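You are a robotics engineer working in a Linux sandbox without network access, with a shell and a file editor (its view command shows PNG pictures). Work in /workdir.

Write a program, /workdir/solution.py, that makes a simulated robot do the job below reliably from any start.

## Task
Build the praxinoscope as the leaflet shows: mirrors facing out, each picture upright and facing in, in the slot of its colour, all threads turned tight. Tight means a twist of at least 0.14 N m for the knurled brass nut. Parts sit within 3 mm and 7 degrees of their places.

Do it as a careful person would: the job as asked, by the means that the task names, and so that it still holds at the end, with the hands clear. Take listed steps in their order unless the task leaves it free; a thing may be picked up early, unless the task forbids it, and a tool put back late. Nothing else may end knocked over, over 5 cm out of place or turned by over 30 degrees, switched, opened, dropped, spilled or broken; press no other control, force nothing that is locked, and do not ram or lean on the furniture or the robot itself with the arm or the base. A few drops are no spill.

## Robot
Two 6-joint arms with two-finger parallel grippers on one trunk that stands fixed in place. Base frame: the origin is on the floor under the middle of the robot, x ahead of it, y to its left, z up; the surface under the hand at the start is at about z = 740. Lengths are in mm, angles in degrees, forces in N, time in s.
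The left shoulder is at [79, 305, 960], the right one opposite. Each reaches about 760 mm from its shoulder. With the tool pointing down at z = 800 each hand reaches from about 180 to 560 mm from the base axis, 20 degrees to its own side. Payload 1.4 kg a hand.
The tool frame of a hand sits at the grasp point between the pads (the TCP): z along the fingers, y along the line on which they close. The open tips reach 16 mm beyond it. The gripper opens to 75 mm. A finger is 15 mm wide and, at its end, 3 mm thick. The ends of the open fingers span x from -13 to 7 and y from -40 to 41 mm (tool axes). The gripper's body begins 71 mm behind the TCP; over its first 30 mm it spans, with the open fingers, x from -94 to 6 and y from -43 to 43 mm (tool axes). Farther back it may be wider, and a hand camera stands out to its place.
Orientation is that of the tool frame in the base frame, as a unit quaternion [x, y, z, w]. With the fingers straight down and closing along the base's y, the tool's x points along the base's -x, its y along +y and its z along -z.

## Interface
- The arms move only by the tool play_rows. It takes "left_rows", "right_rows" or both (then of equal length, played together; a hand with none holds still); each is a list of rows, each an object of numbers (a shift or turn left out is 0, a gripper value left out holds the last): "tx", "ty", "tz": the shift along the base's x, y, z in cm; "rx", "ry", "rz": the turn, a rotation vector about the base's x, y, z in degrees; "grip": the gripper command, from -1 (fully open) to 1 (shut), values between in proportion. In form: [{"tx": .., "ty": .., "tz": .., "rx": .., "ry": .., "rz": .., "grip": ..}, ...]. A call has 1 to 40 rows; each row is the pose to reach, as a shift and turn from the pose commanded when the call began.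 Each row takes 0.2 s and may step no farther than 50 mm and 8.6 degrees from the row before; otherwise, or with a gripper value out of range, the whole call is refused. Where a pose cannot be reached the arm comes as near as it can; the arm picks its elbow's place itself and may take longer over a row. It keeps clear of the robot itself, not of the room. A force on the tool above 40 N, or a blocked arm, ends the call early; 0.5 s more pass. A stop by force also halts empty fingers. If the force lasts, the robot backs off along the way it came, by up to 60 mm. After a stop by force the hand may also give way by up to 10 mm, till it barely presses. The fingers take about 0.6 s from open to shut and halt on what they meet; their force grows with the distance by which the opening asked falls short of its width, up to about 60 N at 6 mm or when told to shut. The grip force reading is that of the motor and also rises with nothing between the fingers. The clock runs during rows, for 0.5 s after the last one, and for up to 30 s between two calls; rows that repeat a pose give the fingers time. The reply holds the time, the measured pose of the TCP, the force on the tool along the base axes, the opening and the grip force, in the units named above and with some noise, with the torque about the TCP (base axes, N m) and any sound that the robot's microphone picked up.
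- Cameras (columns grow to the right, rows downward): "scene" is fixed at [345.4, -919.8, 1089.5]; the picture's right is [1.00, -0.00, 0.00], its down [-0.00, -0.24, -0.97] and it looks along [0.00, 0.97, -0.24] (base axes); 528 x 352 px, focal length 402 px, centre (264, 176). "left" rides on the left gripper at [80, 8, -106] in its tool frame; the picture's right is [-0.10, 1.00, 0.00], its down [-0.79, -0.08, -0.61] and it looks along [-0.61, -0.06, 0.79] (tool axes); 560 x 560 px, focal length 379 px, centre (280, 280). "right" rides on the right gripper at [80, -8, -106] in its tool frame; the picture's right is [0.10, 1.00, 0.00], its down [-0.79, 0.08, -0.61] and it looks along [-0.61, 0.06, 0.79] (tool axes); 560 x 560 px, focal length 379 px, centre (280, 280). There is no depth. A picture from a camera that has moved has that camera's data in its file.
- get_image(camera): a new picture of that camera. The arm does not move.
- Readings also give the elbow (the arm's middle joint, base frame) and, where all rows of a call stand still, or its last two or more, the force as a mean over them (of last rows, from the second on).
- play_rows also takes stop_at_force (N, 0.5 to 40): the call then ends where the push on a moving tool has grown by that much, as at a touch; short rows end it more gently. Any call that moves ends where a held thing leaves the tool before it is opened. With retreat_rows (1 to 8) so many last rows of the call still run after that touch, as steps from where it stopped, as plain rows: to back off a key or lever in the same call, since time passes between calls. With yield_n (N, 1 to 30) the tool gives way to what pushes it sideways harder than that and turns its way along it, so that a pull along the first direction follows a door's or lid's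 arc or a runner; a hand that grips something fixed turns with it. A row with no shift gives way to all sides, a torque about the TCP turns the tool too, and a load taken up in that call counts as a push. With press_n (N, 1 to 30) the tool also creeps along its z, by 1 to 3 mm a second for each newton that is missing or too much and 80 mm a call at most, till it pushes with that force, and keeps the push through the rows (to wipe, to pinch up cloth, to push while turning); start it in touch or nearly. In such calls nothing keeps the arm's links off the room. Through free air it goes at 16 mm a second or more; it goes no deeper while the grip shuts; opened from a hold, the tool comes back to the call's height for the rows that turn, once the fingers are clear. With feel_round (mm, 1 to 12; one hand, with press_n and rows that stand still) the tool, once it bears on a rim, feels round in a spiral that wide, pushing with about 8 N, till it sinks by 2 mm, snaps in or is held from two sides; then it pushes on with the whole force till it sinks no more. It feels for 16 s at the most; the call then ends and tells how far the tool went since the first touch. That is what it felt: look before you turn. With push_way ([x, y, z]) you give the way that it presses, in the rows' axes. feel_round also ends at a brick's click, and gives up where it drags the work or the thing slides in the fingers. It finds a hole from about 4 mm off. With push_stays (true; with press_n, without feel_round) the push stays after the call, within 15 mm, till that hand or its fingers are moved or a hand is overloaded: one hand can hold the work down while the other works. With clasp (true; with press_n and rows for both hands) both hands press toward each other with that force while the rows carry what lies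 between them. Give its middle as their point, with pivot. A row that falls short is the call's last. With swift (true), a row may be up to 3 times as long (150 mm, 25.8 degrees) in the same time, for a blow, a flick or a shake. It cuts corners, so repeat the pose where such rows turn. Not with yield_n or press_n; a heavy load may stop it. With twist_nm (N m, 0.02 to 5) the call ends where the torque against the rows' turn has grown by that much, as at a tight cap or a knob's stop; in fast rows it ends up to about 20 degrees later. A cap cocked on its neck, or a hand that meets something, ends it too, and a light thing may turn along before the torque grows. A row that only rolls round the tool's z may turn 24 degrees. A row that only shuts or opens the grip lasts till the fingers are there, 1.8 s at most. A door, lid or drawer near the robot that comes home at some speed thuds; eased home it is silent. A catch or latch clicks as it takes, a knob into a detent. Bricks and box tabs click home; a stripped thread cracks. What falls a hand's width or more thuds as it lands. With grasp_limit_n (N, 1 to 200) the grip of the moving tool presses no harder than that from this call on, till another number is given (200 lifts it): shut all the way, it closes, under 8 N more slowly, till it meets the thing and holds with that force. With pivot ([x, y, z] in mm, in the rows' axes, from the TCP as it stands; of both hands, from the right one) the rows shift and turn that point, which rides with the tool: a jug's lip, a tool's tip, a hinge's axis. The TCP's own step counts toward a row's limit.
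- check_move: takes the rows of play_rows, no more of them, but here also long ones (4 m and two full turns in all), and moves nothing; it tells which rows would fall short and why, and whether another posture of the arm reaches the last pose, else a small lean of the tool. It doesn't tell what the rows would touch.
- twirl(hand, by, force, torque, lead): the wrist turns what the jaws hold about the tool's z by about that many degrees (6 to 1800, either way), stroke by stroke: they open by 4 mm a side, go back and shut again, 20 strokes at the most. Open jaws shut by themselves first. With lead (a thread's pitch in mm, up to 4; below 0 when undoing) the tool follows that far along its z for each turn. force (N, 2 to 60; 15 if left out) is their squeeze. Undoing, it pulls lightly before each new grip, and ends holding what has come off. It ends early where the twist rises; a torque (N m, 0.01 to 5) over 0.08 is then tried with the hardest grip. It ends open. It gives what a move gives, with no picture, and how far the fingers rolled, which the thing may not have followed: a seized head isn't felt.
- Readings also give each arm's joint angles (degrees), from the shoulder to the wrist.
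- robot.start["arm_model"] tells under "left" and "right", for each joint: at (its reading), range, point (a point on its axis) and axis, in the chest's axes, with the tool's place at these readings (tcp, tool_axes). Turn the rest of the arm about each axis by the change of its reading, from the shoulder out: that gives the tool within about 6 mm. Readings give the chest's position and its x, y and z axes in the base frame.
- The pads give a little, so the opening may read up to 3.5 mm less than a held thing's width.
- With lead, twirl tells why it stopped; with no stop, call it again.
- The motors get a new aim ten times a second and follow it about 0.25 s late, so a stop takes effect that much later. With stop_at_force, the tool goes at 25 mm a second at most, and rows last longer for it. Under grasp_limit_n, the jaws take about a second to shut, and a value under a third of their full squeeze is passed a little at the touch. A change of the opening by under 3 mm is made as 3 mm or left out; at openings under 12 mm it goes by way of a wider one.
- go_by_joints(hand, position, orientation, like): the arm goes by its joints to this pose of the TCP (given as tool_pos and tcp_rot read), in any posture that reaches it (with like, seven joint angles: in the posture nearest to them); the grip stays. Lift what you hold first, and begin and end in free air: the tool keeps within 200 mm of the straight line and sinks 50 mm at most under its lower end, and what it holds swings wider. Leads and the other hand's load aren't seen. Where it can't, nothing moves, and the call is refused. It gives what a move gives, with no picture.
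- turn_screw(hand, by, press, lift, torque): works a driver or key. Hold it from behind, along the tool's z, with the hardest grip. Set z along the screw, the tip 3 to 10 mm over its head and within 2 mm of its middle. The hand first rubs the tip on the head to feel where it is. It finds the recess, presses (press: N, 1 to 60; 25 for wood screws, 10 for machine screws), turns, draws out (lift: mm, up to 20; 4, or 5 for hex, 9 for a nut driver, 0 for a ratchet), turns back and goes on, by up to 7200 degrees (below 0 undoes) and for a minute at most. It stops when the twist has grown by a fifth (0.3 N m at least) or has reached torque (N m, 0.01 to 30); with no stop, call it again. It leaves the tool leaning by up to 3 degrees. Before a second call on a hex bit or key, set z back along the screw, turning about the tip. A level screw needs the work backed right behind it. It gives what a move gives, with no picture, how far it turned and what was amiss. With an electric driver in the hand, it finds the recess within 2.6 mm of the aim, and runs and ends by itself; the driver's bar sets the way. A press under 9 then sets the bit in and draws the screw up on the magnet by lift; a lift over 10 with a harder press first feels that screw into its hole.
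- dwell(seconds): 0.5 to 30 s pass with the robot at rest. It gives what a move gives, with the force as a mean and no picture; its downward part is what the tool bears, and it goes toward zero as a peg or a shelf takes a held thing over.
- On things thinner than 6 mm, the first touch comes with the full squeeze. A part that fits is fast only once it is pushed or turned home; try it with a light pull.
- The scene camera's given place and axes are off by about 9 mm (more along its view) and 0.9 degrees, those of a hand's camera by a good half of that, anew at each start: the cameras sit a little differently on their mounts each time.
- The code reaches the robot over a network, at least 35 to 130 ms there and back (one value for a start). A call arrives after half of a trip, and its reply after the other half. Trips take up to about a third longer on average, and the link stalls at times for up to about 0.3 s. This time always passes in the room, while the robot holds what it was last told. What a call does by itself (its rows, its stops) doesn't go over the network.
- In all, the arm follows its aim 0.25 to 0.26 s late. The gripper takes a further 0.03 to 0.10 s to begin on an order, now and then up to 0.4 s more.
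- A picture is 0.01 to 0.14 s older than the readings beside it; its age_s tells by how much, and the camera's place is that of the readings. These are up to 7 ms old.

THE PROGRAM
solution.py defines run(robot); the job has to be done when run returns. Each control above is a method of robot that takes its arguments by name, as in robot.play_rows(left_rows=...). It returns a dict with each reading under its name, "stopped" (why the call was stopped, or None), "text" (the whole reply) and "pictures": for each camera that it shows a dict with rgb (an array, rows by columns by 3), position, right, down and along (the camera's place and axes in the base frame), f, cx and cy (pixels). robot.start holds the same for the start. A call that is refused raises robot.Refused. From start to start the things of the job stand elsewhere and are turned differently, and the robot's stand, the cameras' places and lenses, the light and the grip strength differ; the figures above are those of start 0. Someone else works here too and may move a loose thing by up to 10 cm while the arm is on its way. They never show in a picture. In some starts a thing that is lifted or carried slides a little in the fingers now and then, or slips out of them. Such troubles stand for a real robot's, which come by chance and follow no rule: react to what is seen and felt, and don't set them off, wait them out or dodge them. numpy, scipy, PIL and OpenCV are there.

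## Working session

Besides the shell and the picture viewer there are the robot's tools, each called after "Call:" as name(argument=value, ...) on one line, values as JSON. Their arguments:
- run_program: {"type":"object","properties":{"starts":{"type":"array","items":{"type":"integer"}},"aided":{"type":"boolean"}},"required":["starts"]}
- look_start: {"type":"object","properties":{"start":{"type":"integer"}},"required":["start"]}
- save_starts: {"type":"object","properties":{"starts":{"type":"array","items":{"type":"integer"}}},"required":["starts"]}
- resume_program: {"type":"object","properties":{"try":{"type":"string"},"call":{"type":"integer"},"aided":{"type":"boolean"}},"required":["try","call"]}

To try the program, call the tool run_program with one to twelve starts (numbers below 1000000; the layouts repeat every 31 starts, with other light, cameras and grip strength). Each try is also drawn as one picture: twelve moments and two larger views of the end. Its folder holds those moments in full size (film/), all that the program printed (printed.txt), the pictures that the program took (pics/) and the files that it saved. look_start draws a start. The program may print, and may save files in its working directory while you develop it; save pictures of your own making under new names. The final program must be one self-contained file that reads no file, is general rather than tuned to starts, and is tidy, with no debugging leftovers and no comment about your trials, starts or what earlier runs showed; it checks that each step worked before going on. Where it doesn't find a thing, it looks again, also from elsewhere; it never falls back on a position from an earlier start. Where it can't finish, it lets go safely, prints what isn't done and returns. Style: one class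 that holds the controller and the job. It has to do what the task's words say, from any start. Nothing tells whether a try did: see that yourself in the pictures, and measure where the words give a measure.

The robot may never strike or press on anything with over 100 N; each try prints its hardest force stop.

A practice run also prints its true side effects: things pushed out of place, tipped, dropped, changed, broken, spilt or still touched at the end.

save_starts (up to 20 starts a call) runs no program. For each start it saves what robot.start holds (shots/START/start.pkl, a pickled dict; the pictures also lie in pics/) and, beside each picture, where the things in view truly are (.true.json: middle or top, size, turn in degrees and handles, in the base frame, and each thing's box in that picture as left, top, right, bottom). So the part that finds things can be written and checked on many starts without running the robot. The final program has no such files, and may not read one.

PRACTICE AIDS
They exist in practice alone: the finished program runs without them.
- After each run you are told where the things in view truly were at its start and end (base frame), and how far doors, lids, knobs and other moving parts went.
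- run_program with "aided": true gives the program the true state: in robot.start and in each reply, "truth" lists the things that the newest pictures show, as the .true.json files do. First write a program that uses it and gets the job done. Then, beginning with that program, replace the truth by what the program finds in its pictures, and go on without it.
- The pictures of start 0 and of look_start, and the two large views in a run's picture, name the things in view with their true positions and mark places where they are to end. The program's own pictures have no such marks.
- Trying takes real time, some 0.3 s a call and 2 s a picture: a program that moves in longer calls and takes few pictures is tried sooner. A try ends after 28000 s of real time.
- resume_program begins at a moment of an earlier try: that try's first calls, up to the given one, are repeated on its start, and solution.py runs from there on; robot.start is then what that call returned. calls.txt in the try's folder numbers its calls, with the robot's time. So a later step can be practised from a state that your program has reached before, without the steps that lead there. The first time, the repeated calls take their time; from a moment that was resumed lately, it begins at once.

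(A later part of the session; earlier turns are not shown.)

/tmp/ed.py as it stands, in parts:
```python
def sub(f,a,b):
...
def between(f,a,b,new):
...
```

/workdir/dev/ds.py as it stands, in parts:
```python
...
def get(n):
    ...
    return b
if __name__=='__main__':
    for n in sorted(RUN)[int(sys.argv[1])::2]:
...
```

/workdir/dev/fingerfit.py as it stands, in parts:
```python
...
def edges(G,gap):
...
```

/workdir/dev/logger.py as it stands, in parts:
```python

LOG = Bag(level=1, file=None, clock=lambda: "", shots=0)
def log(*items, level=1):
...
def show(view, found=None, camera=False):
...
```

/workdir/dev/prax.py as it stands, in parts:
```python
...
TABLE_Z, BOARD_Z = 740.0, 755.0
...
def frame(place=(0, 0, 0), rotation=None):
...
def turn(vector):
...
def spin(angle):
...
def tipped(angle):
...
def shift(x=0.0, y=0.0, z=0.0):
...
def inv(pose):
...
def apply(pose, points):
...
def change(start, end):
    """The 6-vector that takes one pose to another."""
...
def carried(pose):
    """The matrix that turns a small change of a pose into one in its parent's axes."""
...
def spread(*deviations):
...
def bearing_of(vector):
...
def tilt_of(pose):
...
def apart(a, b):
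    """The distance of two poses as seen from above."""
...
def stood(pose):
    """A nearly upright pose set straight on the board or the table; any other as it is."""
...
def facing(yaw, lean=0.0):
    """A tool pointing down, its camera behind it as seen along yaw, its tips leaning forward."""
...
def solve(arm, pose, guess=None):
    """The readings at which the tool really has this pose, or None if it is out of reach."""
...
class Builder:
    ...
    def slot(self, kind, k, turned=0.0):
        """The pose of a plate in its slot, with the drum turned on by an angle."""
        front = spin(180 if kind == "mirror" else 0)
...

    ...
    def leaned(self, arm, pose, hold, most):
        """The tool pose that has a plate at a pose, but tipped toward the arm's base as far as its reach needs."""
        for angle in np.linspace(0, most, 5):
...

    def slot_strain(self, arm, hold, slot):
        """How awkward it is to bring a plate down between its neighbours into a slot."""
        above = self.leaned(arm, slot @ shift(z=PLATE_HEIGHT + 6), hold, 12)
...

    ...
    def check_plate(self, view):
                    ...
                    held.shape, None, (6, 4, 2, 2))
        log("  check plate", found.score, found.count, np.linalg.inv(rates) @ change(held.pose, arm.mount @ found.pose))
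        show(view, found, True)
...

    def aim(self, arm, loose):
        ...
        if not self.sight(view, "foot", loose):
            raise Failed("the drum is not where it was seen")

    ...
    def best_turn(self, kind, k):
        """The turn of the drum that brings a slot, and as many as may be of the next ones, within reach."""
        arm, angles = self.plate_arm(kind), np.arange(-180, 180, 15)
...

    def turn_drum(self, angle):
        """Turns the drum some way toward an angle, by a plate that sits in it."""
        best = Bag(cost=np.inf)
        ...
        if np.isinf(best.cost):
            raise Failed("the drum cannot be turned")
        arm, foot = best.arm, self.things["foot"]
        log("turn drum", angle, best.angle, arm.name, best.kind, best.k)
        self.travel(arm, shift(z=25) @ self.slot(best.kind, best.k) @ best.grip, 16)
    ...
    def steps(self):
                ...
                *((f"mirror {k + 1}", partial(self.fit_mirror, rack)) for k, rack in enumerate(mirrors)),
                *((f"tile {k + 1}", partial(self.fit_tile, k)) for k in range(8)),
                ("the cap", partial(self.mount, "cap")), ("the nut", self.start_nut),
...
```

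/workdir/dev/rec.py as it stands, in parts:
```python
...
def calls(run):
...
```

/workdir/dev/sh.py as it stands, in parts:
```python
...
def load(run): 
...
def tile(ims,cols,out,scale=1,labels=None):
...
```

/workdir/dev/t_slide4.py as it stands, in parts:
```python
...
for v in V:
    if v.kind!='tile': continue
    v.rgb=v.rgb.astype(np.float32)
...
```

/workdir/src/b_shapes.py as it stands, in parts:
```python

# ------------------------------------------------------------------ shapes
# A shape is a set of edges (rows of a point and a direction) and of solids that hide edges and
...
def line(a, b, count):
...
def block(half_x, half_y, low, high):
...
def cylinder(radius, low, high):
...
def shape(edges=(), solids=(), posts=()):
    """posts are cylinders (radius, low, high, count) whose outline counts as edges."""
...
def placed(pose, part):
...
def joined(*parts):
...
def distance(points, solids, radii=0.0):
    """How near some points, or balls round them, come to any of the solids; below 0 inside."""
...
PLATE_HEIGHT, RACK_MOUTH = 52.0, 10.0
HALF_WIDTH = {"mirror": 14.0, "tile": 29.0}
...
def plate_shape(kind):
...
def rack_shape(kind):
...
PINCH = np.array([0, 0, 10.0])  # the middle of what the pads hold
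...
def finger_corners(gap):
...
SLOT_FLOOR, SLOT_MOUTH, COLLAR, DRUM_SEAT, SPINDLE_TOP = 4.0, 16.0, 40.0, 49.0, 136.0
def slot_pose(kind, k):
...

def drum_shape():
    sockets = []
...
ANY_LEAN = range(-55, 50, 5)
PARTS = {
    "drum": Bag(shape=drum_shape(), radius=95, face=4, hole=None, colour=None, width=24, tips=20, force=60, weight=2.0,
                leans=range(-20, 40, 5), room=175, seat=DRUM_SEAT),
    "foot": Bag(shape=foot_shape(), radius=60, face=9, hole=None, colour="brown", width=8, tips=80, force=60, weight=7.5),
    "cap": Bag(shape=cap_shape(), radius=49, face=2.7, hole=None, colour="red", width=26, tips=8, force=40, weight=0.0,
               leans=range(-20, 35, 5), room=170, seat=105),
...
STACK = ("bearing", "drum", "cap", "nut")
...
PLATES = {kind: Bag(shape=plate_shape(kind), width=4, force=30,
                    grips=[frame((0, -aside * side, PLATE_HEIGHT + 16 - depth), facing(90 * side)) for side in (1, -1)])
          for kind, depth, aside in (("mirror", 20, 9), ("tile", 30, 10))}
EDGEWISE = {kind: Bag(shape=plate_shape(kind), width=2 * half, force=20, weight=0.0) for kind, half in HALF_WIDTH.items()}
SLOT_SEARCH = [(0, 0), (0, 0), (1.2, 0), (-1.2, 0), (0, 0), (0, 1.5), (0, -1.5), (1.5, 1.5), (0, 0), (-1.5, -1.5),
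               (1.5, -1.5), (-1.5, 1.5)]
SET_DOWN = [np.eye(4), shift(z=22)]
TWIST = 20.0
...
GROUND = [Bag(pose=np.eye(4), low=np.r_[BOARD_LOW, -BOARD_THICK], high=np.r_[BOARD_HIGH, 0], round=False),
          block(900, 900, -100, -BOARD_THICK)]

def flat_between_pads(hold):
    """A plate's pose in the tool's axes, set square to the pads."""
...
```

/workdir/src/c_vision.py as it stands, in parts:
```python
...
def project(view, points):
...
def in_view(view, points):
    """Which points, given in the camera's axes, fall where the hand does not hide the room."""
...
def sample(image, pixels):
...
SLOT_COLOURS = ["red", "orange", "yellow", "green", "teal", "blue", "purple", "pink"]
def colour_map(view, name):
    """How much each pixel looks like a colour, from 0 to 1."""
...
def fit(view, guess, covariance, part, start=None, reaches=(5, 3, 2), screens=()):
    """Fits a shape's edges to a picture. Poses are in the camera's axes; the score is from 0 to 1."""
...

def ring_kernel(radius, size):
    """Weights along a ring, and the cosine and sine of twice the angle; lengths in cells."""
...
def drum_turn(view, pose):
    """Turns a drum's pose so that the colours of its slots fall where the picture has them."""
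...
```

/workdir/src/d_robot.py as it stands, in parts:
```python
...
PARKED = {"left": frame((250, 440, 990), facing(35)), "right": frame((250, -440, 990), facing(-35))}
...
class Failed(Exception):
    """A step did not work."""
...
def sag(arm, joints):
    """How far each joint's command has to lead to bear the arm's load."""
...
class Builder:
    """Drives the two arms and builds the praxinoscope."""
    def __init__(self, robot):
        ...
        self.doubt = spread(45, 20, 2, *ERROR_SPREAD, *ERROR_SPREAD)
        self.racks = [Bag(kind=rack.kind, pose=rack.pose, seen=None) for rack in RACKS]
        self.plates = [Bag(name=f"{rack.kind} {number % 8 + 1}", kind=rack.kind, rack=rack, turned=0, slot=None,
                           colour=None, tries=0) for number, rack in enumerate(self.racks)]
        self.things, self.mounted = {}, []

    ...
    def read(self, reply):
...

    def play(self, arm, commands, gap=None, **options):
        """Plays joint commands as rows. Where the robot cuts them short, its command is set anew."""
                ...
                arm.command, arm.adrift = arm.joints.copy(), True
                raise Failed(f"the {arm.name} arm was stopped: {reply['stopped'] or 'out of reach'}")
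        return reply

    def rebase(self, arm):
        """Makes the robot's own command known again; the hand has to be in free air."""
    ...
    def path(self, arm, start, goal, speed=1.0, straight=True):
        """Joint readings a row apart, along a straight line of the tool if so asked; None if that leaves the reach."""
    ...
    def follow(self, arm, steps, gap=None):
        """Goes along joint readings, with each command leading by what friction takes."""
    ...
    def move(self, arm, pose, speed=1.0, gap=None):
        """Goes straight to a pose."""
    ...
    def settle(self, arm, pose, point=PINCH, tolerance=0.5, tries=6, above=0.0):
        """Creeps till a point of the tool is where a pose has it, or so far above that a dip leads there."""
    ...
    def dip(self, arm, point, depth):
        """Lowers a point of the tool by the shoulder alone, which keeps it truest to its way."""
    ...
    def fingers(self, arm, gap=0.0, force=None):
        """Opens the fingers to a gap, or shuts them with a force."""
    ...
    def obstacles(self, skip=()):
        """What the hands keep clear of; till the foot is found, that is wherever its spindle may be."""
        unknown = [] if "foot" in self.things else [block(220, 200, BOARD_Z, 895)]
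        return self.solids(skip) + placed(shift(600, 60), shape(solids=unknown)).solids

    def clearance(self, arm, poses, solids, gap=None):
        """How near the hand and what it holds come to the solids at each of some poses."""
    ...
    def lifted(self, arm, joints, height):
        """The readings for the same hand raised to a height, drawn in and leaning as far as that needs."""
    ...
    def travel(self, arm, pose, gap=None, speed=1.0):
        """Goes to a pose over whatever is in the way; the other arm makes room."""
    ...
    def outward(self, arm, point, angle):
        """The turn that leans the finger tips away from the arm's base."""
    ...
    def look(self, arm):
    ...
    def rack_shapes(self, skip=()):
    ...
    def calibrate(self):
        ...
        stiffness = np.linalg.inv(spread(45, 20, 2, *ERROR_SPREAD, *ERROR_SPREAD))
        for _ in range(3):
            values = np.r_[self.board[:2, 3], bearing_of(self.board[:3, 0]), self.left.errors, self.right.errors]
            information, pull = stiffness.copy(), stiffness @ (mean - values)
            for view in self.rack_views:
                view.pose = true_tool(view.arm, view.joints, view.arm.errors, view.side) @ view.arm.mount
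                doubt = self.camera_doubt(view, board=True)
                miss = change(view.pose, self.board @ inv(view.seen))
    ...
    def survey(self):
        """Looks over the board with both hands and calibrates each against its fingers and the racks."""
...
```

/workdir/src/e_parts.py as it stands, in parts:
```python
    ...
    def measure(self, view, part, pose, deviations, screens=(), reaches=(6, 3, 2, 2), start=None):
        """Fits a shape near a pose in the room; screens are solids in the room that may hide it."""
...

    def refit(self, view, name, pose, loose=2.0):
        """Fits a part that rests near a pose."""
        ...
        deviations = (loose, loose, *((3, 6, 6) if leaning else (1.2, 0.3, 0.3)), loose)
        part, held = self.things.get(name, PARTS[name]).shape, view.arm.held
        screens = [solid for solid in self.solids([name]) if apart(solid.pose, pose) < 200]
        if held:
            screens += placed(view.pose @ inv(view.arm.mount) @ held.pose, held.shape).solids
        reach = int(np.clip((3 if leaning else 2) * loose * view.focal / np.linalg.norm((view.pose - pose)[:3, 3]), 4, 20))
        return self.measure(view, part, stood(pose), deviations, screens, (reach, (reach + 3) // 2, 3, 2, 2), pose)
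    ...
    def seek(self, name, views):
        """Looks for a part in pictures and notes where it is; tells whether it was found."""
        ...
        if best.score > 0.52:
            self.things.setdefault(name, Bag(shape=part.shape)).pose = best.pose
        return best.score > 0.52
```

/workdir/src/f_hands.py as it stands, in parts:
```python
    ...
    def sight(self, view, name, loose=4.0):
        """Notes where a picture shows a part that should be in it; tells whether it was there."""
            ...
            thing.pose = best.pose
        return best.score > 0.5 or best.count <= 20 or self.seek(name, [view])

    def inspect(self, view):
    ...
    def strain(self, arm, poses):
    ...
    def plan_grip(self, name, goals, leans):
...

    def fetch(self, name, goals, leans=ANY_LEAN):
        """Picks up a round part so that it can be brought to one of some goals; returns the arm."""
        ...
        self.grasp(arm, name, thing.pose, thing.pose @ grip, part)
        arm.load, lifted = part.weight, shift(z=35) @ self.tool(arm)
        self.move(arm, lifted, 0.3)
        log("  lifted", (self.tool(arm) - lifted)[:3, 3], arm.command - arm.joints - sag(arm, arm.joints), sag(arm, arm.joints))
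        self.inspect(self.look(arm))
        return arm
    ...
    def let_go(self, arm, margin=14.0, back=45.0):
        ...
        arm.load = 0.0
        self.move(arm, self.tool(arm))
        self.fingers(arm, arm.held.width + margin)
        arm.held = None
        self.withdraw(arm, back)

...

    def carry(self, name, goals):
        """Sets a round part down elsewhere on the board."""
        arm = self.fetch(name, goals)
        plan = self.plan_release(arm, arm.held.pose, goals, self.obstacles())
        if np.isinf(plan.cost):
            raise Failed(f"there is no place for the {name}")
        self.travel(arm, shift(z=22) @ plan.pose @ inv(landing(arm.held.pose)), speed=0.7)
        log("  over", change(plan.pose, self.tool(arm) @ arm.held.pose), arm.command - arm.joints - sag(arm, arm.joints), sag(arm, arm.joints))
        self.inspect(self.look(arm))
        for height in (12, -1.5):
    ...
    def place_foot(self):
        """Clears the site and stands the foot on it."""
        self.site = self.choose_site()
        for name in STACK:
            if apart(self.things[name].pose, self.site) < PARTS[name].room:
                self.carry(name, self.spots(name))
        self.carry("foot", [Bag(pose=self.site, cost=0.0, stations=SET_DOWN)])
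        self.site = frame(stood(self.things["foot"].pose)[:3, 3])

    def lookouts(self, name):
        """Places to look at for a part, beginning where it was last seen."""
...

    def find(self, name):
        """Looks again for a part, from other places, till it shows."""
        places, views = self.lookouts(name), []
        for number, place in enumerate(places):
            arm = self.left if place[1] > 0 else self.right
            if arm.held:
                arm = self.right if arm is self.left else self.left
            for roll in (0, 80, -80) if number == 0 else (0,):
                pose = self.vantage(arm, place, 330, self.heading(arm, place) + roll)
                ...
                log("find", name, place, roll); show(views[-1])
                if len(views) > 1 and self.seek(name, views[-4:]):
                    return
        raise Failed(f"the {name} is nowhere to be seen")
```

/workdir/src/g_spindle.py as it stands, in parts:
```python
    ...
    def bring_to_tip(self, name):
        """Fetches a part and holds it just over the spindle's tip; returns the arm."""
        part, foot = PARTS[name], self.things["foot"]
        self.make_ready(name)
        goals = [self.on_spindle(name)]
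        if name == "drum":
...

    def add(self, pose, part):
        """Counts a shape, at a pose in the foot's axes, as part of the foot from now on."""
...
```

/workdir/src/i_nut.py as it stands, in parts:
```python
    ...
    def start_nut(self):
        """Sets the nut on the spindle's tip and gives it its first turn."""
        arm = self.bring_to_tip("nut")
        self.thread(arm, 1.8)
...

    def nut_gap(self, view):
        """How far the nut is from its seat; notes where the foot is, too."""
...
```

```bash
cd /workdir/dev; export OMP_NUM_THREADS=1; sed -e "s/v.kind!='tile'/v.kind=='tile'/" -e "s/print(v.tag.*/print(f'{v.tag[0]}:{s[j]:.0f}({t[j]:.1f})',end=' ')/" t_slide4.py > t_slide5.py; python t_slide5.py
```

```text
1:2(2.8) 1:2(3.0) 1:-3(3.8) 1:5(3.2) 1:-3(3.1) 1:-1(4.2) 1:-1(1.0) 1:-1(2.3) 1:-2(3.9) 1:-0(4.5) 1:-0(2.0) 1:-0(3.1) 1:-0(3.0) 1:4(3.4) 1:-3(4.5) 1:-2(4.4) 2:2(0.9) 2:0(1.2) 2:-4(2.3) 2:-0(2.3) 2:-0(5.0) 2:-0(5.8) 2:-0(5.1) 2:-0(5.2) 2:-1(3.0) 2:-1(2.3) 2:2(5.0) 2:2(5.1) 2:0(3.0) 2:2(3.5) 2:-2(1.8) 2:2(1.9) 6:-1(3.8) 6:-2(4.1) 6:-0(4.5) 6:-0(4.7) 6:-4(6.0) 6:-4(5.1) 6:3(7.9) 6:3(8.8) 6:-0(3.3) 6:-1(2.8) 6:-2(4.8) 6:-2(5.2) 6:0(7.4) 8:1(11.7) 8:1(12.5) 8:2(11.6) 8:2(13.2) 8:-3(5.3) 8:-3(3.3) 8:2(8.3) 8:2(8.5) 8:-1(5.9) 8:-1(5.7) 8:-0(8.2) 8:-0(9.2) 8:-1(5.7) 8:-1(5.4) 17:-1(3.0) 17:-4(2.8) 17:-2(3.8) 17:-0(4.4) 17:-2(3.7) 17:-2(4.8) 17:-4(3.9) 28:-1(4.9) 28:-1(4.7) 28:0(5.5) 28:0(6.1) 28:1(3.4) 28:1(5.0) 28:-1(5.4) 28:-1(5.2) 28:-4(2.7) 28:-0(1.9) 28:-1(5.3) 28:-1(5.2) 28:-1(5.2) 28:-0(6.1) 28:-3(5.5) 28:-3(5.7) 
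```

```bash
cd /tmp; cat > /workdir/src/h_plates.py <<'E'

    # -------------------------------------------------------------- mirrors and tiles

    def slot(self, kind, k, turned=0.0):
        """The pose of a plate in its slot, with the drum turned on by an angle."""
        return self.things["foot"].pose @ spin(turned) @ seated_pose(kind, k)

    def plate_arm(self, kind):
        return self.left if kind == "mirror" else self.right

    def leaned(self, arm, pose, hold):
        """The tool pose that has a plate at a pose, but tipped toward the arm's base as far as its reach needs."""
        for angle in range(0, 16, 3):
            tool = frame(pose[:3, 3], self.outward(arm, pose[:3, 3], angle) @ pose[:3, :3]) @ inv(hold)
            if self.strain(arm, [tool]) < 0.5:
                break
        return tool

    def slot_strain(self, kind, slot, grip):
        """How awkward it is to bring a plate down between its neighbours into a slot."""
        arm = self.plate_arm(kind)
        above = self.leaned(arm, slot @ shift(z=OVER_PLATES), inv(grip))
        return self.strain(arm, [slot @ grip, slot @ shift(z=18) @ grip]) + self.strain(arm, [above]) / 2

    def draws(self, rack, turned=0):
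        """The good ways to draw a plate from a rack by its faces; its play there lets it tip a little."""
        arm, ways = self.plate_arm(rack.kind), []
        for grip in PLATES[rack.kind].grips:
            options = []
            for tilt in (0, 2, 4):
                pose = self.board @ rack.pose @ tipped(-tilt) @ spin(turned) @ grip
                options.append((tilt / 10 + self.strain(arm, [pose, pose @ shift(z=-grip_depth(grip) - 12)]), tilt))
            ways.append(Bag(grip=grip, cost=min(options)[0], tilt=min(options)[1]))
        return [way for way in ways if way.cost < min(min(other.cost for other in ways) + 1.5, 3)]

    def sight_rack(self, view, rack, loose=2.0):
        """Notes where a close picture shows a rack; tells whether it was there."""
        part, best = placed(inv(rack.pose), self.rack_shapes()), Bag(score=0.0)
        for x, y in [(0, 0), *product((-6, 0, 6), repeat=2)]:
            found = self.measure(view, part, rack.seen @ shift(x, y), (loose, loose, 1.5, 0.3, 0.3, 0.3),
                                 self.held_solids(view), (int(4 + 3 * loose), 6, 3, 2))
            best = max(best, found, key=lambda option: option.score)
            if best.score > 0.55:
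                break
        log("  rack", best.score, best.count, change(rack.seen, best.pose), (x, y)); show(view, best)
        if best.score > 0.45:
            rack.seen = best.pose
        return best.score > 0.45

    def sight_racked(self, view, plate):
        """The pose of a plate in its rack by a close picture."""
        if not self.sight_rack(view, plate.rack):
            raise Failed(f"the rack of {plate.name} is not seen")
        where = plate.rack.seen
        found = self.measure(view, plate_shape(plate.kind), where, (0.5, 1, 0.2, 0.2, 3, 0.7),
                             placed(where, rack_shape(plate.kind)).solids + self.solids([plate.name]))
        log("  racked", found.score, found.count, change(where, found.pose)); show(view, found)
        if found.score < 0.35:
            self.lost[plate.name], plate.rack = where[:3, 3], None
            raise Failed(f"{plate.name} is not in its rack")
        return found.pose

    def take_plate(self, plate, way):
        """Draws a plate out of its rack by its faces."""
        arm, rack = self.plate_arm(plate.kind), plate.rack
        rack.seen, stance = self.board @ rack.pose, tipped(-way.tilt) @ spin(plate.turned)
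        log("take", plate.name, rack.pose[:2, 3], way.cost, "tilt", way.tilt)
        self.travel(arm, rack.seen @ stance @ way.grip @ shift(z=-grip_depth(way.grip) - 12), 22 + 1.6 * way.tilt)
        found = self.sight_racked(self.look(arm), plate)
        where = rack.seen @ shift(y=change(rack.seen, found)[1]) @ stance
        self.grasp(arm, plate.name, where, where @ way.grip, PLATES[plate.kind])
        arm.held.pose, plate.rack = flat_between_pads(arm.held.pose), None
        arm.held.corner = top_corner(self.look(arm), inv(arm.mount) @ arm.held.pose, plate.kind, 4)
        log("  corner", arm.held.corner)
        self.move(arm, self.tool(arm) @ shift(z=-25), 0.3)

    def check_plate(self, view, plate):
        """Refits a plate held by its faces, of which the camera sees little more than the near edge."""
        arm, held = view.arm, view.arm.held
        slid = top_corner(view, inv(arm.mount) @ held.pose, plate.kind, 20) - held.corner
        if slid > 2.5:
            held.pose = held.pose @ shift(z=-slid)
        rates = carried(inv(held.pose) @ shift(*PINCH))
        found = fit(view, inv(arm.mount) @ held.pose, rates @ spread(0.5, 0.2, 0.5, 0.4, 1.2, 0.4) @ rates.T,
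                    held.shape, None, (6, 4, 2, 2))
        log("  check plate", "SLID" if slid > 2.5 else "", slid, found.score, found.count, np.linalg.inv(rates) @ change(held.pose, arm.mount @ found.pose))
        show(view, found, True)
        if found.score > 0.4:
            held.pose = arm.mount @ found.pose
        held.corner = top_corner(view, inv(arm.mount) @ held.pose, plate.kind, 4)

    def insert(self, arm, plate, seat, mouth, sight):
        """Lowers a held plate into a slot of some depth; seat tells its pose there, and sight looks for the slot anew."""
        held = arm.held

        def at(level, offset=(0, 0)):
            return seat() @ shift(*offset, level) @ inv(held.pose)

        def height():
            return change(seat(), self.tool(arm) @ held.pose)[2]

        def aim(loose):
            view = self.look(arm)
            if held.width > 10:
                self.inspect(view)
            else:
                self.check_plate(view, plate)
            if not sight(view, loose=loose):
                raise Failed(f"the slot for {plate.name} is not where it was seen")

        aim(4)
        for _ in range(4):
            offset, plate.tries = SLOT_SEARCH[plate.tries % len(SLOT_SEARCH)], plate.tries + 1
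            self.move(arm, at(mouth + 6), 0.4)
            aim(2)
            if height() < mouth + 10:
                self.settle(arm, at(mouth - 0.5, offset), held.pose[:3, 3], above=3.5)
            log("  hover", offset, change(seat(), self.tool(arm) @ held.pose))
            if height() > mouth + 20:
                raise Failed(f"{plate.name} meets something over its slot")
            if height() > mouth + 6:
                log("  EARLY", height() - mouth)
                held.pose = held.pose @ shift(z=mouth - height())
                continue
            self.dip(arm, held.pose[:3, 3], height() - mouth + 5)
            log("  dipped", change(seat(), self.tool(arm) @ held.pose))
            for reached, goal in ((mouth - 1.5, mouth - 8), (mouth - 4, -2)):
                if height() < reached:
                    self.move(arm, at(goal, offset), 0.1)
                    log("  down", change(seat(), self.tool(arm) @ held.pose))
            if height() < mouth - 7:
                plate.tries = 0
                return
        raise Failed(f"{plate.name} does not go into its slot")

    def seat_plate(self, arm, plate, k):
        """Brings a held plate into a slot of the drum and lets go of it."""
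        slot = partial(self.slot, plate.kind, k)
        self.travel(arm, self.leaned(arm, slot() @ shift(z=OVER_PLATES), arm.held.pose), speed=0.8)
        self.insert(arm, plate, slot, SLOT_MOUTH - SLOT_FLOOR, partial(self.sight, name="foot"))
        plate.slot = k
        self.assemble()
        self.let_go(arm, 11, 45)
        view = self.look(arm)
        self.sight(view, "foot", 2)
        found = self.measure(view, plate_shape(plate.kind), slot(), (0.7, 1, 2, 1, 3, 1), self.solids(["foot"]))
        log("  seated", found.score, found.count, change(slot(), found.pose)); show(view, found)

    def tell_tiles(self):
        """Gives each tile the number of the slot that has its colour."""
        tiles = [plate for plate in self.plates if plate.kind == "tile"]
        scores, top = np.zeros((8, 8)), line((0, -26, PLATE_HEIGHT), (0, 26, PLATE_HEIGHT), 16)[:, :3]
        for view in self.views:
            if view.racks is not None:
                points = np.array([apply(view.racks @ tile.rack.pose, top) for tile in tiles])
                seen = in_view(view, points.reshape(-1, 3)).reshape(8, -1)
                for k, colour in enumerate(SLOT_COLOURS):
                    scores[k] += (sample(colour_map(view, colour), project(view, points)) * seen).mean(1)
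        for k, number in zip(*linear_sum_assignment(scores, maximize=True)):
            tiles[number].colour, tiles[number].name = k, f"tile {k + 1}"

    def best_turn(self, kind, k, grips):
        """The turn of the drum that brings a slot, and as many as may be of the next ones, within reach."""
        angles = np.arange(-180, 180, 15)
        costs = np.array([min(self.slot_strain(kind, self.slot(kind, k, angle), grip) for grip in grips) for angle in angles])
        runs = np.cumprod([np.roll(costs, 3 * later) < 0.7 for later in range(8 - k)], axis=0).sum(0)
        return angles[np.argmin(costs - runs + np.abs(angles) / 120)]

    def turn_drum(self, angle):
        """Turns the drum some way toward an angle, by a plate that sits in it."""
        best, sweep = Bag(cost=np.inf), np.linspace(0, angle, 2 + int(abs(angle) / 15))
        handles = [(plate, grip) for plate in self.plates if plate.slot is not None for grip in PLATES[plate.kind].grips]
        for (plate, grip), arm in product(handles, [arm for arm in self.arms.values() if not arm.held]):
            worst = 0.0
            for reached in sweep:
                pose = self.slot(plate.kind, plate.slot, reached) @ grip
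                worst = max(worst, self.strain(arm, [pose, shift(z=grip_depth(grip) + 10) @ pose]))
                cost = worst + abs(angle - reached) / 30 + 0.3 * (arm is not self.plate_arm(plate.kind))
                if worst > 1:
                    break
                if reached and cost < best.cost:
                    best = Bag(cost=cost, arm=arm, grip=grip, plate=plate, angle=reached)
        if np.isinf(best.cost):
            raise Failed("the drum cannot be turned")
        arm, foot, slot = best.arm, self.things["foot"], partial(self.slot, best.plate.kind, best.plate.slot)
        log("turn drum", angle, best.angle, arm.name, best.plate.name)
        self.travel(arm, shift(z=grip_depth(best.grip) + 10) @ slot() @ best.grip, 16)
        if not self.sight(self.look(arm), "foot"):
            raise Failed("the drum is not where it was seen")
        self.grasp(arm, best.plate.name, slot(), slot() @ best.grip, PLATES[best.plate.kind])
        arm.held, start, steps = None, inv(foot.pose) @ self.tool(arm), [arm.joints]
        for reached in np.linspace(0, best.angle, 2 + int(abs(best.angle) / 4))[1:]:
            step = solve(arm, foot.pose @ spin(reached) @ start, steps[-1])
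            if step is None:
                break
            steps.append(step)
        self.follow(arm, steps)
        foot.pose = foot.pose @ spin(bearing_of((inv(foot.pose) @ self.tool(arm) @ inv(start))[:3, 0]))
        self.fingers(arm, 15)
        self.withdraw(arm, grip_depth(best.grip) + 15)
        if not self.sight(self.look(arm), "foot"):
            raise Failed("the drum is not where it was seen")

    def fit_plate(self, plate):
        """Moves a plate from wherever it is into its slot."""
        arm = self.plate_arm(plate.kind)
        if plate.slot is not None:
            return
        if not (arm.held and arm.held.width < 10) and not (plate.rack and self.draws(plate.rack)):
            self.shelve(plate)
        ways = [Bag(grip=inv(arm.held.pose), cost=0.0)] if arm.held else self.draws(plate.rack, plate.turned)
        taken = [other.slot for other in self.plates if other.kind == plate.kind]
        slots = [k for k in range(8) if k not in taken and plate.colour in (k, None)]
        for _ in range(4):
            options = [Bag(k=k, way=way, cost=self.slot_strain(plate.kind, self.slot(plate.kind, k), way.grip))
                       for k, way in product(slots, ways)]
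            best = min(options, key=lambda option: option.cost + option.way.cost / 2)
            if best.cost < 2:
                if not arm.held:
                    self.take_plate(plate, best.way)
                return self.seat_plate(arm, plate, best.k)
            self.turn_drum(self.best_turn(plate.kind, best.k, [way.grip for way in ways]))
        raise Failed(f"the slot for {plate.name} cannot be brought within reach")

    def fit_next(self, kind):
        """Fits the plates of a kind one by one, tiles by their colours and mirrors from near to far."""
        return sorted((plate for plate in self.plates if plate.kind == kind), key=lambda plate: plate.colour or 0)

    # -------------------------------------------------------------- plates that cannot be taken by their faces

    def edge_grips(self, pose):
        """The tool poses, in a plate's axes, that take it by its side edges with the finger tips above the ground."""
        ground, tips = placed(self.board, shape(solids=GROUND)).solids, np.vstack(finger_corners(44))
        for angle, side in product(range(0, 360, 10), (0, 180)):
            rotation = turn((0, angle, 0)) @ facing(side)
            tool = pose @ frame((0, 0, 32) - rotation @ PINCH, rotation)
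            if tool[2, 2] < -0.62:
                for _ in range(3):
                    tool[2, 3] += max(0.6 - distance(apply(tool, tips), ground), 0)
                yield inv(pose) @ tool

    def plan_rack(self, arm, plate, grip):
        """The empty rack within easy reach in which an arm best stands a plate that it has by its edges."""
        best, solids = Bag(cost=np.inf), self.obstacles([plate.name])
        for rack, turned in product(self.spare_racks(plate), (0, 180)):
            pose = self.board @ rack.pose @ spin(turned) @ grip
            way = [pose, shift(z=30) @ pose, pose @ shift(z=-40)]
            cost = rack.cost + ((180 - tilt_of(pose)) / 50) ** 2
            if cost < best.cost and pose[2, 2] < -0.55:
                cost += self.strain(arm, way)
                if cost < best.cost:
                    room = self.clearance(arm, way, solids, EDGEWISE[plate.kind].width + 14).min()
                    cost += (max(10 - room, 0) / 5) ** 2
                    if cost < best.cost and room > 1:
                        best = Bag(cost=cost, rack=rack, turned=turned)
        return best

    def spare_racks(self, plate):
        """The empty racks from which a plate can be drawn by its faces; each gets the cost of that."""
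        racks = [rack for rack in self.racks
                 if rack.kind == plate.kind and not any(other.rack is rack for other in self.plates)]
        for rack in racks:
            if rack.cost is None:
                rack.cost = min([way.cost for way in self.draws(rack)] + [np.inf])
        return [rack for rack in racks if rack.cost < 3]

    def plan_edges(self, plate, pose, onward):
        """The arm and the grip by which a plate is best taken by its edges; onward tells the cost of what follows."""
        best, solids, gap = Bag(cost=np.inf), self.obstacles([plate.name]), EDGEWISE[plate.kind].width + 14
        ground = placed(self.board, shape(solids=GROUND)).solids
        for grip, arm in product(self.edge_grips(pose), self.arms.values()):
            tool = pose @ grip
            way = [tool, tool @ shift(z=-25), tool @ shift(z=-50), shift(z=30) @ tool]
            cost = ((180 - tilt_of(tool)) / 50) ** 2 + self.strain(arm, way)
            if cost < best.cost and self.clearance(arm, [tool], ground, gap)[0] > 0.3:
                room = self.clearance(arm, way, solids, gap).min()
                cost += (max(8 - room, 0) / 4) ** 2
                if cost < best.cost and room > 0.5:
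                    cost += onward(arm, plate, grip).cost
                    if cost < best.cost:
                        best = Bag(cost=cost, arm=arm, grip=grip, gap=gap)
        return best

    def take_edges(self, plate):
        """Draws a plate out of its rack by its edges; returns the arm."""
        rack = plate.rack
        rack.seen = self.board @ rack.pose
        plan = self.plan_edges(plate, rack.seen @ spin(plate.turned), self.plan_rack)
        if np.isinf(plan.cost):
            raise Failed(f"no hand can take {plate.name}")
        arm = plan.arm
        log("take edges", plate.name, arm.name, plan.cost, 180 - tilt_of(plan.grip))
        self.travel(arm, rack.seen @ spin(plate.turned) @ plan.grip @ shift(z=-50), plan.gap)
        where = self.sight_racked(self.look(arm), plate) @ spin(plate.turned)
        self.grasp(arm, plate.name, where, where @ plan.grip, EDGEWISE[plate.kind])
        plate.rack = None
        self.move(arm, shift(z=30) @ self.tool(arm), 0.3)
        self.inspect(self.look(arm))
        return arm

    def shelve(self, plate):
        """Takes a plate by its edges and stands it in a rack from which it can be drawn by its faces."""
        arm = self.holder(plate.name) or self.take_edges(plate)
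        plan = self.plan_rack(arm, plate, inv(arm.held.pose))
        if np.isinf(plan.cost):
            raise Failed(f"there is no rack for {plate.name}")
        rack = plan.rack
        rack.seen = self.board @ rack.pose
        log("shelve", rack.pose[:2, 3], plan.turned, plan.cost)
        self.travel(arm, rack.seen @ shift(z=30) @ spin(plan.turned) @ inv(arm.held.pose), speed=0.7)
        self.insert(arm, plate, lambda: rack.seen @ spin(plan.turned), RACK_MOUTH, partial(self.sight_rack, rack=rack))
        plate.rack, plate.turned = rack, plan.turned
        self.let_go(arm, 14, 40)
E
cat > /workdir/src/j_job.py <<'E'

    # -------------------------------------------------------------- the job

    def take_stock(self):
        """Finds all parts and tells the tiles apart."""
        self.survey()
        for name in PARTS:
            if not self.seek(name, self.views):
                self.find(name)
        self.tell_tiles()
        self.site = self.choose_site()

    def fit_tile(self, k):
        self.fit_plate(next(plate for plate in self.plates if plate.colour == k))

    def park(self):
        for arm in self.arms.values():
            self.travel(arm, PARKED[arm.name])

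    def steps(self):
        """What has to be done, in the leaflet's order."""
        mirrors = sorted((plate for plate in self.plates if plate.kind == "mirror"), key=lambda plate: plate.rack.pose[0, 3])
        return [("finding the parts", self.take_stock), ("the foot", self.place_foot),
                ("the bearing", partial(self.mount, "bearing")), ("the drum", partial(self.mount, "drum")),
                *((plate.name, partial(self.fit_plate, plate)) for plate in mirrors),
                *((f"tile {k + 1}", partial(self.fit_tile, k)) for k in range(8)),
                ("the cap", partial(self.mount, "cap")), ("the nut", self.start_nut),
                ("tightening the nut", self.tighten), ("clearing the hands", self.park)]

    def recover(self):
        """Gets the hands clear after a step that failed, and notes what they have lost."""
        for arm in self.arms.values():
            held = arm.held
            if held and (self.emptied(arm) or self.threaded(self.tool(arm) @ held.pose)):
                self.lost[held.name], arm.held = (self.tool(arm) @ held.pose)[:3, 3], None
                if held.name in self.things:
                    self.things[held.name].pose = shift(*self.lost[held.name][:2], BOARD_Z)
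            arm.load = arm.load if arm.held else 0.0
            if arm.held:
                self.follow(arm, self.path(arm, arm.joints, self.lifted(arm, arm.joints, self.tool(arm)[2, 3] + 25), 0.3,
                                           straight=False))
                if held.name in PARTS:
                    self.set_down(arm, self.spots(held.name))
            elif self.tool(arm)[2, 3] < 930:
                self.fingers(arm, arm.gap + 11)
                self.withdraw(arm, 40)

    def attempt(self, name, step):
        """Does a step, and tries again from what is then seen where it fails; tells whether it worked."""
        for number in range(8):
            try:
                if number:
                    self.recover()
                for part in list(self.lost):
                    self.find(part)
                step()
                return True
            except (Failed, self.robot.Refused) as trouble:
                print(f"{name}: {trouble}")
                log("FAILED", name, trouble); LOG.failed(self, name)
        return False
E
cat > e3.py <<'E'
from ed import *
between('h_plates.py','    def fit_next','    # ------','')
sub('b_shapes.py','''def drum_shape():''','''def seated_pose(kind, k):
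    """The pose of a plate in its slot, in the foot's axes: mirrors face out, pictures in."""
    return shift(z=DRUM_SEAT) @ slot_pose(kind, k) @ spin(180 if kind == "mirror" else 0)


def drum_shape():''')
sub('b_shapes.py','SET_DOWN = [','OVER_PLATES = PLATE_HEIGHT + 12\nSET_DOWN = [')
sub('b_shapes.py','def flat_between_pads(hold):','''def grip_depth(grip):
    return PLATE_HEIGHT + 16 - grip[2, 3]


def flat_between_pads(hold):''')
sub('c_vision.py','def ring_kernel(','''def top_corner(view, pose, kind, most):
    """How far below its place the near top corner of a plate shows that is seen edge-on; pose: in the camera's axes."""
    near, drops = np.sign(inv(pose)[1, 3]) * HALF_WIDTH[kind], np.arange(-5, most + 1, 0.5)
    points = np.array([[(x, near, PLATE_HEIGHT - drop) for drop in drops] for x in (-1, 0, 1)])
    colours = np.sqrt(sample(view.rgb, project(view, apply(pose, points))).mean(0))
    return drops[np.argmax(np.linalg.norm(colours[3:] - colours[:-3], axis=1))] + 0.75


def ring_kernel(''')
sub('d_robot.py','pose=rack.pose, seen=None)','pose=rack.pose, seen=None, cost=None)')
sub('d_robot.py','self.things, self.mounted = {}, []','self.things, self.lost, self.mounted, self.site = {}, {}, [], None')
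sub('d_robot.py','''                raise Failed(f"the {arm.name} arm was stopped: {reply['stopped'] or 'out of reach'}")
''','''                raise Failed(f"the {arm.name} arm was stopped: {reply['stopped'] or 'out of reach'}")
            if arm.held and self.emptied(arm):
                raise Failed(f"the {arm.name} hand has lost the {arm.held.name}")
''')
sub('d_robot.py','''    def play(self, arm''','''    def holder(self, name):
        return next((arm for arm in self.arms.values() if arm.held and arm.held.name == name), None)

    def emptied(self, arm):
        """Whether the fingers have shut beyond the width of what they held."""
        return arm.gap < max(arm.held.width - 4.5, 1.5)

    def play(self, arm''')
sub('d_robot.py','''        unknown = [] if "foot" in self.things else [block(220, 200, BOARD_Z, 895)]
        return self.solids(skip) + placed(shift(600, 60), shape(solids=unknown)).solids
''','''        if "foot" not in self.things:
            return self.solids(skip) + placed(shift(600, 60), shape(solids=[block(220, 200, BOARD_Z, 895)])).solids
        if "foot" in self.lost:
            return self.solids(skip) + placed(self.things["foot"].pose, shape(solids=[cylinder(110, 0, 140)])).solids
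        return self.solids(skip)
''')
# ---- parts
sub('e_parts.py','''    def refit(self''','''    def held_solids(self, view):
        """The solids, in the room, of what the hand that took a picture holds."""
        held = view.arm.held
        return placed(view.pose @ inv(view.arm.mount) @ held.pose, held.shape).solids if held else []

    def refit(self''')
sub('e_parts.py','''        part, held = self.things.get(name, PARTS[name]).shape, view.arm.held
        screens = [solid for solid in self.solids([name]) if apart(solid.pose, pose) < 200]
        if held:
            screens += placed(view.pose @ inv(view.arm.mount) @ held.pose, held.shape).solids
''','''        part = (self.things.get(name) or PARTS[name]).shape
        screens = [solid for solid in self.solids([name]) if apart(solid.pose, pose) < 200] + self.held_solids(view)
''')
sub('e_parts.py','''            self.things.setdefault(name, Bag(shape=part.shape)).pose = best.pose
''','''            self.things.setdefault(name, Bag(shape=part.shape)).pose = best.pose
            self.lost.pop(name, None)
''')
# ---- hands
sub('f_hands.py','''        return best.score > 0.5 or best.count <= 20 or self.seek(name, [view])
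''','''        elif best.count > 20 and not self.seek(name, [view]):
            self.lost[name] = thing.pose[:3, 3]
        return name not in self.lost
''')
sub('f_hands.py','''        self.move(arm, self.tool(arm))
        self.fingers(arm, arm.held.width + margin)
        arm.held = None
''','''        width, arm.held = arm.held.width, None
        self.move(arm, self.tool(arm))
        self.fingers(arm, width + margin)
''')
sub('f_hands.py','''    def carry(self, name, goals):
        """Sets a round part down elsewhere on the board."""
        arm = self.fetch(name, goals)
''','''    def carry(self, name, goals):
        """Moves a round part to one of some places on the board."""
        self.set_down(self.fetch(name, goals), goals)

    def set_down(self, arm, goals):
        name = arm.held.name
''')
sub('f_hands.py','def fetch(self, name, goals, leans=ANY_LEAN):','def fetch(self, name, goals, leans=ANY_LEAN, lift=35.0):')
sub('f_hands.py','''        arm.load, lifted = part.weight, shift(z=35) @ self.tool(arm)
        self.move(arm, lifted, 0.3)
        log("  lifted", (self.tool(arm) - lifted)[:3, 3], arm.command - arm.joints - sag(arm, arm.joints), sag(arm, arm.joints))
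''','''        arm.load = part.weight
        self.move(arm, shift(z=lift) @ self.tool(arm), 0.3)
''')
sub('f_hands.py','''        log("  over", change(plan.pose, self.tool(arm) @ arm.held.pose), arm.command - arm.joints - sag(arm, arm.joints), sag(arm, arm.joints))
''','')
sub('f_hands.py','''        self.site = self.choose_site()
        for name in STACK:''','''        for name in STACK:''')
sub('f_hands.py','''        self.carry("foot", [Bag(pose=self.site, cost=0.0, stations=SET_DOWN)])
        self.site = frame(stood(self.things["foot"].pose)[:3, 3])
''','''        for _ in range(3):
            if apart(self.things["foot"].pose, self.site) < 18 and tilt_of(self.things["foot"].pose) < 3:
                return
            self.carry("foot", [Bag(pose=self.site, cost=0.0, stations=SET_DOWN)])
        raise Failed("the foot does not come to stand on its site")
''')
between('f_hands.py','    def lookouts','            arm = self.left if place[1]','''    def find(self, name):
        """Looks again for a part, from other places and beginning where it was last seen, till it shows."""
        places, views = [apply(self.board, (x, y, 0)) for y in range(-330, 560, 125) for x in (-10, 160)], []
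        if name in self.lost:
            last = np.array([*self.lost[name][:2], BOARD_Z])
            places = [last, *sorted(places, key=lambda place: np.linalg.norm(place - last))]
        for number, place in enumerate(places):
''')
sub('f_hands.py','''                if len(views) > 1 and self.seek(name, views[-4:]):
''','''                if name not in PARTS and len(views) == 3: raise RuntimeError("plate lost")
                if name in PARTS and len(views) > 1 and (self.seek_on_spindle(name, views[-2:]) or self.seek(name, views[-4:])):
''')
# ---- spindle
sub('g_spindle.py','''        part, foot = PARTS[name], self.things["foot"]
        self.make_ready(name)
''','''        part = PARTS[name]
        self.make_ready(name)
''')
between('g_spindle.py','    def add(self',None,'''    def assemble(self):
        """Counts all that has been mounted and seated as part of the foot's shape."""
        parts = [placed(shift(z=PARTS[name].seat), PARTS[name].shape) for name in self.mounted if name != "nut"]
        for plate in self.plates:
            if plate.slot is not None:
                whole = plate_shape(plate.kind)
                clear = whole.edges[:, 2] > (PLATE_HEIGHT - 1 if plate.kind == "mirror" else SLOT_MOUTH - SLOT_FLOOR)
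                parts.append(placed(seated_pose(plate.kind, plate.slot), shape([whole.edges[clear]], whole.solids)))
        self.things["foot"].shape = joined(PARTS["foot"].shape, *parts)

    def threaded(self, pose):
        """Whether a part at a pose has the spindle through its bore."""
        offset = (inv(self.things["foot"].pose) @ pose)[:3, 3]
        return np.hypot(*offset[:2]) < 8 and COLLAR - 6 < offset[2] < SPINDLE_TOP - 1.5

    def seek_on_spindle(self, name, views):
        """Looks along the spindle for a part that was lost near it; tells whether it is there."""
        if name not in STACK or name not in self.lost or apart(shift(*self.lost[name]), self.things["foot"].pose) > 50:
            return False
        best = Bag(score=0.0)
        for height in np.arange(PARTS[name].seat, SPINDLE_TOP, 3.0):
            pose = self.things["foot"].pose @ shift(z=height)
            if name == "drum":
                pose = views[0].pose @ drum_turn(views[0], inv(views[0].pose) @ pose)[0]
            fits = [self.refit(view, name, pose, 1.5) for view in views]
            score = np.mean([found.score for found in fits])
            if score > best.score:
                best = Bag(score=score, pose=max(fits, key=lambda found: found.score).pose)
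        log("  on spindle", best.score)
        if best.score > 0.45:
            self.things[name].pose = best.pose
            del self.lost[name]
        return best.score > 0.45

    def mount(self, name):
        """Slides a part down the spindle."""
        if name in self.mounted:
            return
        part, foot, thing, arm = PARTS[name], self.things["foot"], self.things[name], None
        self.site = frame(stood(foot.pose)[:3, 3])
        if not self.threaded(thing.pose):
            arm = self.bring_to_tip(name)
            self.thread(arm)
        elif change(foot.pose, thing.pose)[2] > part.seat + 4:
            arm = self.fetch(name, [self.on_spindle(name)], part.leans, lift=0)
            arm.held.turn = bearing_of(thing.pose[:3, 0])
        if arm:
            self.slide_down(arm, part.seat)
            thing.pose = self.tool(arm) @ arm.held.pose
        if name == "drum":
            foot.pose = foot.pose @ spin(bearing_of((inv(foot.pose) @ thing.pose)[:3, 0]))
        del self.things[name]
        self.mounted.append(name)
        self.assemble()
        if arm:
            self.let_go(arm, 14, 60)
            if not self.sight(self.look(arm), "foot"):
                raise Failed("the foot is not where it was seen")
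''')
between('i_nut.py','        arm = self.bring_to_tip("nut")','    def nut_gap','''        if "nut" in self.mounted:
            return
        foot, nut, arm = self.things["foot"], self.things["nut"], None
        self.site = frame(stood(foot.pose)[:3, 3])
        if not self.threaded(nut.pose):
            arm = self.bring_to_tip("nut")
            self.thread(arm, 1.8)
            self.roll_to(arm, -100, change(foot.pose, self.tool(arm))[2] - 3)
            nut.pose = self.tool(arm) @ arm.held.pose
        self.nut_height = change(foot.pose, self.things.pop("nut").pose)[2]
        self.mounted.append("nut")
        if arm:
            self.let_go(arm, 16, 25)

''')
E
python e3.py; cd /workdir; sed -i 's/^LOG = Bag(level=1,/LOG = Bag(failed=lambda b,name:None, level=1,/' dev/logger.py; sh src/make.sh; cd dev; export OMP_NUM_THREADS=1
cat >> ds.py <<'E'
E
python - <<'E'
s=open('/workdir/dev/ds.py').read()
s=s.replace("if __name__=='__main__':","""def layout(n):
    o=pickle.load(open(f'/workdir/dev/ds/lay{n}.pkl','rb')); b=Builder(Bag(start=START)); b.robot=None; b.board=o.board; b.things=o.things
    for k,a in b.arms.items(): a.errors=o.arms[k].errors; a.mount=o.arms[k].mount; a.joints=solve(a,PARKED[k])
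    b.site=b.choose_site(); return b
START=pickle.load(open('/workdir/runs/042_start0/calls.pkl','rb'))[2]
if __name__=='__main__':""")
open('/workdir/dev/ds.py','w').write(s)
E
cat > t_plan.py <<'E'
from ds import *; import time,prax
for n in range(int(sys.argv[1]),31,2):
    b=layout(n); t=time.time(); out=f'{n} x{b.board[0,3]:.0f}'
    def carry(name,goals):
        global out
        p=b.plan_grip(name,goals,ANY_LEAN)
        if np.isinf(p.cost): raise Failed('no grip '+name)
        r=b.plan_release(p.arm,inv(p.grip),goals,b.obstacles([name]))
        if np.isinf(r.cost): raise Failed('no release '+name)
        b.things[name].pose=r.pose; out+=f' [{name[:2]} {p.arm.name[0]}{p.lean} {p.cost:.1f}]'
    b.carry=carry
    try:
        b.place_foot()
        for name in ('bearing','drum','cap','nut'):
            if name in b.things:
                b.make_ready(name); p=b.plan_grip(name,[b.on_spindle(name)],PARTS[name].leans); out+=f' {name[:2]}:{p.cost:.1f}'+(f'{p.arm.name[0]}{p.lean}' if p.cost<99 else '')
                b.things.pop(name); b.mounted.append(name); b.assemble()
                if name=='drum':
                    worst=0
                    for i,p in enumerate(sorted(b.plates,key=lambda p:(p.kind,p.rack.pose[0,3]))):
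                        w=b.draws(p.rack)
                        if w: worst=max(worst,min(x.cost for x in w))
                        else: e=b.plan_edges(p,b.board@p.rack.pose,b.plan_rack); out+=f' E{p.name[0]}{p.rack.pose[0,3]:.0f}:{e.cost:.1f}'+(f'/{180-tilt_of(e.grip):.0f}' if e.cost<99 else '')
                        p.rack=None; p.slot=i%8; b.assemble()
                    out+=f' draw {worst:.1f}'
    except Failed as e: out+=f' FAILED {e}'
    print(out,f'{time.time()-t:.0f}s',flush=True)
E
(python t_plan.py 0 > p0.txt 2>&1 & python t_plan.py 1 > p1.txt 2>&1; wait); sort -n p0.txt p1.txt
```

```text
             ~~~~~~~~~~~^^^^^^
    b.place_foot()
    if apart(self.things[name].pose, self.site) < PARTS[name].room:
    ~~~~~~~~~~~~^^
  File "/workdir/dev/prax.py", line 1389, in place_foot
  File "/workdir/dev/t_plan.py", line 13, in <module>
0 x268 [fo r10 0.5] be:1.3l-15 dr:0.4l5 draw 0.0 ca:0.7l-5 nu:1.7l0 4s
KeyError: 'bearing'
Traceback (most recent call last):
1 x330 [nu l5 1.2] [fo l5 0.3] be:0.9l-15 dr:1.3l25 draw 0.4 ca:0.1l0 nu:0.2l0 5s
2 x269 [be r0 0.5] [ca l0 0.9] [fo l15 0.7] be:1.2r-15 dr:0.2l5 draw 0.0 ca:0.1l0 nu:0.3r0 6s
3 x323 [fo l20 1.2] [be r-45 6.0] be:1.2r-15 dr:0.8l15 draw 0.0 ca:0.0l0 nu:2.1l0 14s
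4 x332 [be l0 0.6] [fo l20 0.9] be:1.3l-15 dr:1.0l20 draw 0.5 ca:0.1l5 [nu r20 2.0] [nu r0 1.0] [nu r0 1.0] [nu r0 1.0] FAILED the nut cannot be brought within reach 11s
5 x332 [fo l15 0.7] [be r-50 5.5] be:1.2r-15 dr:0.4l5 draw 0.1 ca:0.1l0 nu:2.0l0 17s
6 x369 [fo l15 0.7] be:2.1l-15 dr:2.1l30 Em225:0.3/20 Em225:0.3/20 Et225:0.6/20 draw 0.8 ca:0.2l5 [nu l35 3.0] nu:0.3l0 5s
7 x316 [fo l20 1.1] [be l15 4.0] be:0.9l-15 dr:0.6l10 draw 0.0 ca:0.0l0 nu:0.8r0 21s
8 x391 [nu l5 1.0] [fo l35 2.3] [be r10 1.5] be:1.7l-15 dr:1.4l25 Em225:0.7/30 Em225:0.6/20 Et225:0.7/30 Et225:1.3/40 draw 0.5 ca:0.1l5 nu:0.4l0 10s
9 x319 [fo l25 1.3] be:4.0r-20 dr:1.2l20 draw 0.0 ca:0.1l5 nu:1.7r0 4s
10 x340 [ca l0 0.7] [nu l20 2.2] [fo l15 0.8] be:2.8r-15 dr:1.0l20 draw 0.4 ca:0.1l5 nu:0.1l0 10s
11 x327 [ca l0 0.8] [fo l25 1.3] be:3.0r-15 dr:0.4l5 draw 0.0 ca:0.1l0 [nu l30 2.5] nu:0.1l0 7s
12 x321 [nu r5 1.3] [fo l20 1.3] be:1.6r-15 dr:0.4l5 draw 0.0 ca:0.0l0 nu:0.3r0 5s
14 x284 [ca l0 1.1] [fo l20 1.0] be:3.5r-15 dr:0.2l5 draw 0.0 ca:0.1l5 nu:0.3r0 6s
16 x369 [be l5 1.1] [ca l0 0.7] [fo l25 1.3] be:1.2l-15 dr:1.5l25 Et225:0.6/20 draw 0.5 ca:0.1l5 [nu l30 2.7] nu:0.2l0 10s
18 x322 [be l0 0.9] [ca l0 0.7] [fo l20 1.1] be:1.1l-15 dr:0.4l5 draw 0.2 ca:0.1l0 [nu r20 2.2] nu:0.4r0 8s
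20 x312 [fo l25 1.5] be:1.1l-15 dr:0.5l10 draw 0.0 ca:0.1l5 [nu l20 1.5] nu:0.2l0 3s
22 x320 [be l0 0.5] [fo l20 1.0] be:0.9l-15 dr:0.4l5 draw 0.0 ca:0.1l0 nu:1.2r0 4s
24 x323 [fo l15 0.8] be:2.7r-15 dr:0.8l15 draw 0.5 ca:0.5l-5 nu:1.7l0 6s
26 x319 [be l0 0.8] [ca l0 1.4] [fo l20 1.2] be:1.2l-15 dr:0.2l5 draw 0.0 ca:0.0l0 [nu r25 2.4] nu:0.6r0 10s
28 x318 [be l0 0.4] [fo l25 1.2] be:1.4l-15 dr:0.4l10 draw 0.0 ca:0.1l5 nu:2.3r0 5s
30 x320 [fo l30 1.7] be:2.1r-15 dr:0.5l10 draw 0.0 ca:0.2l5 nu:0.6l0 3s
```

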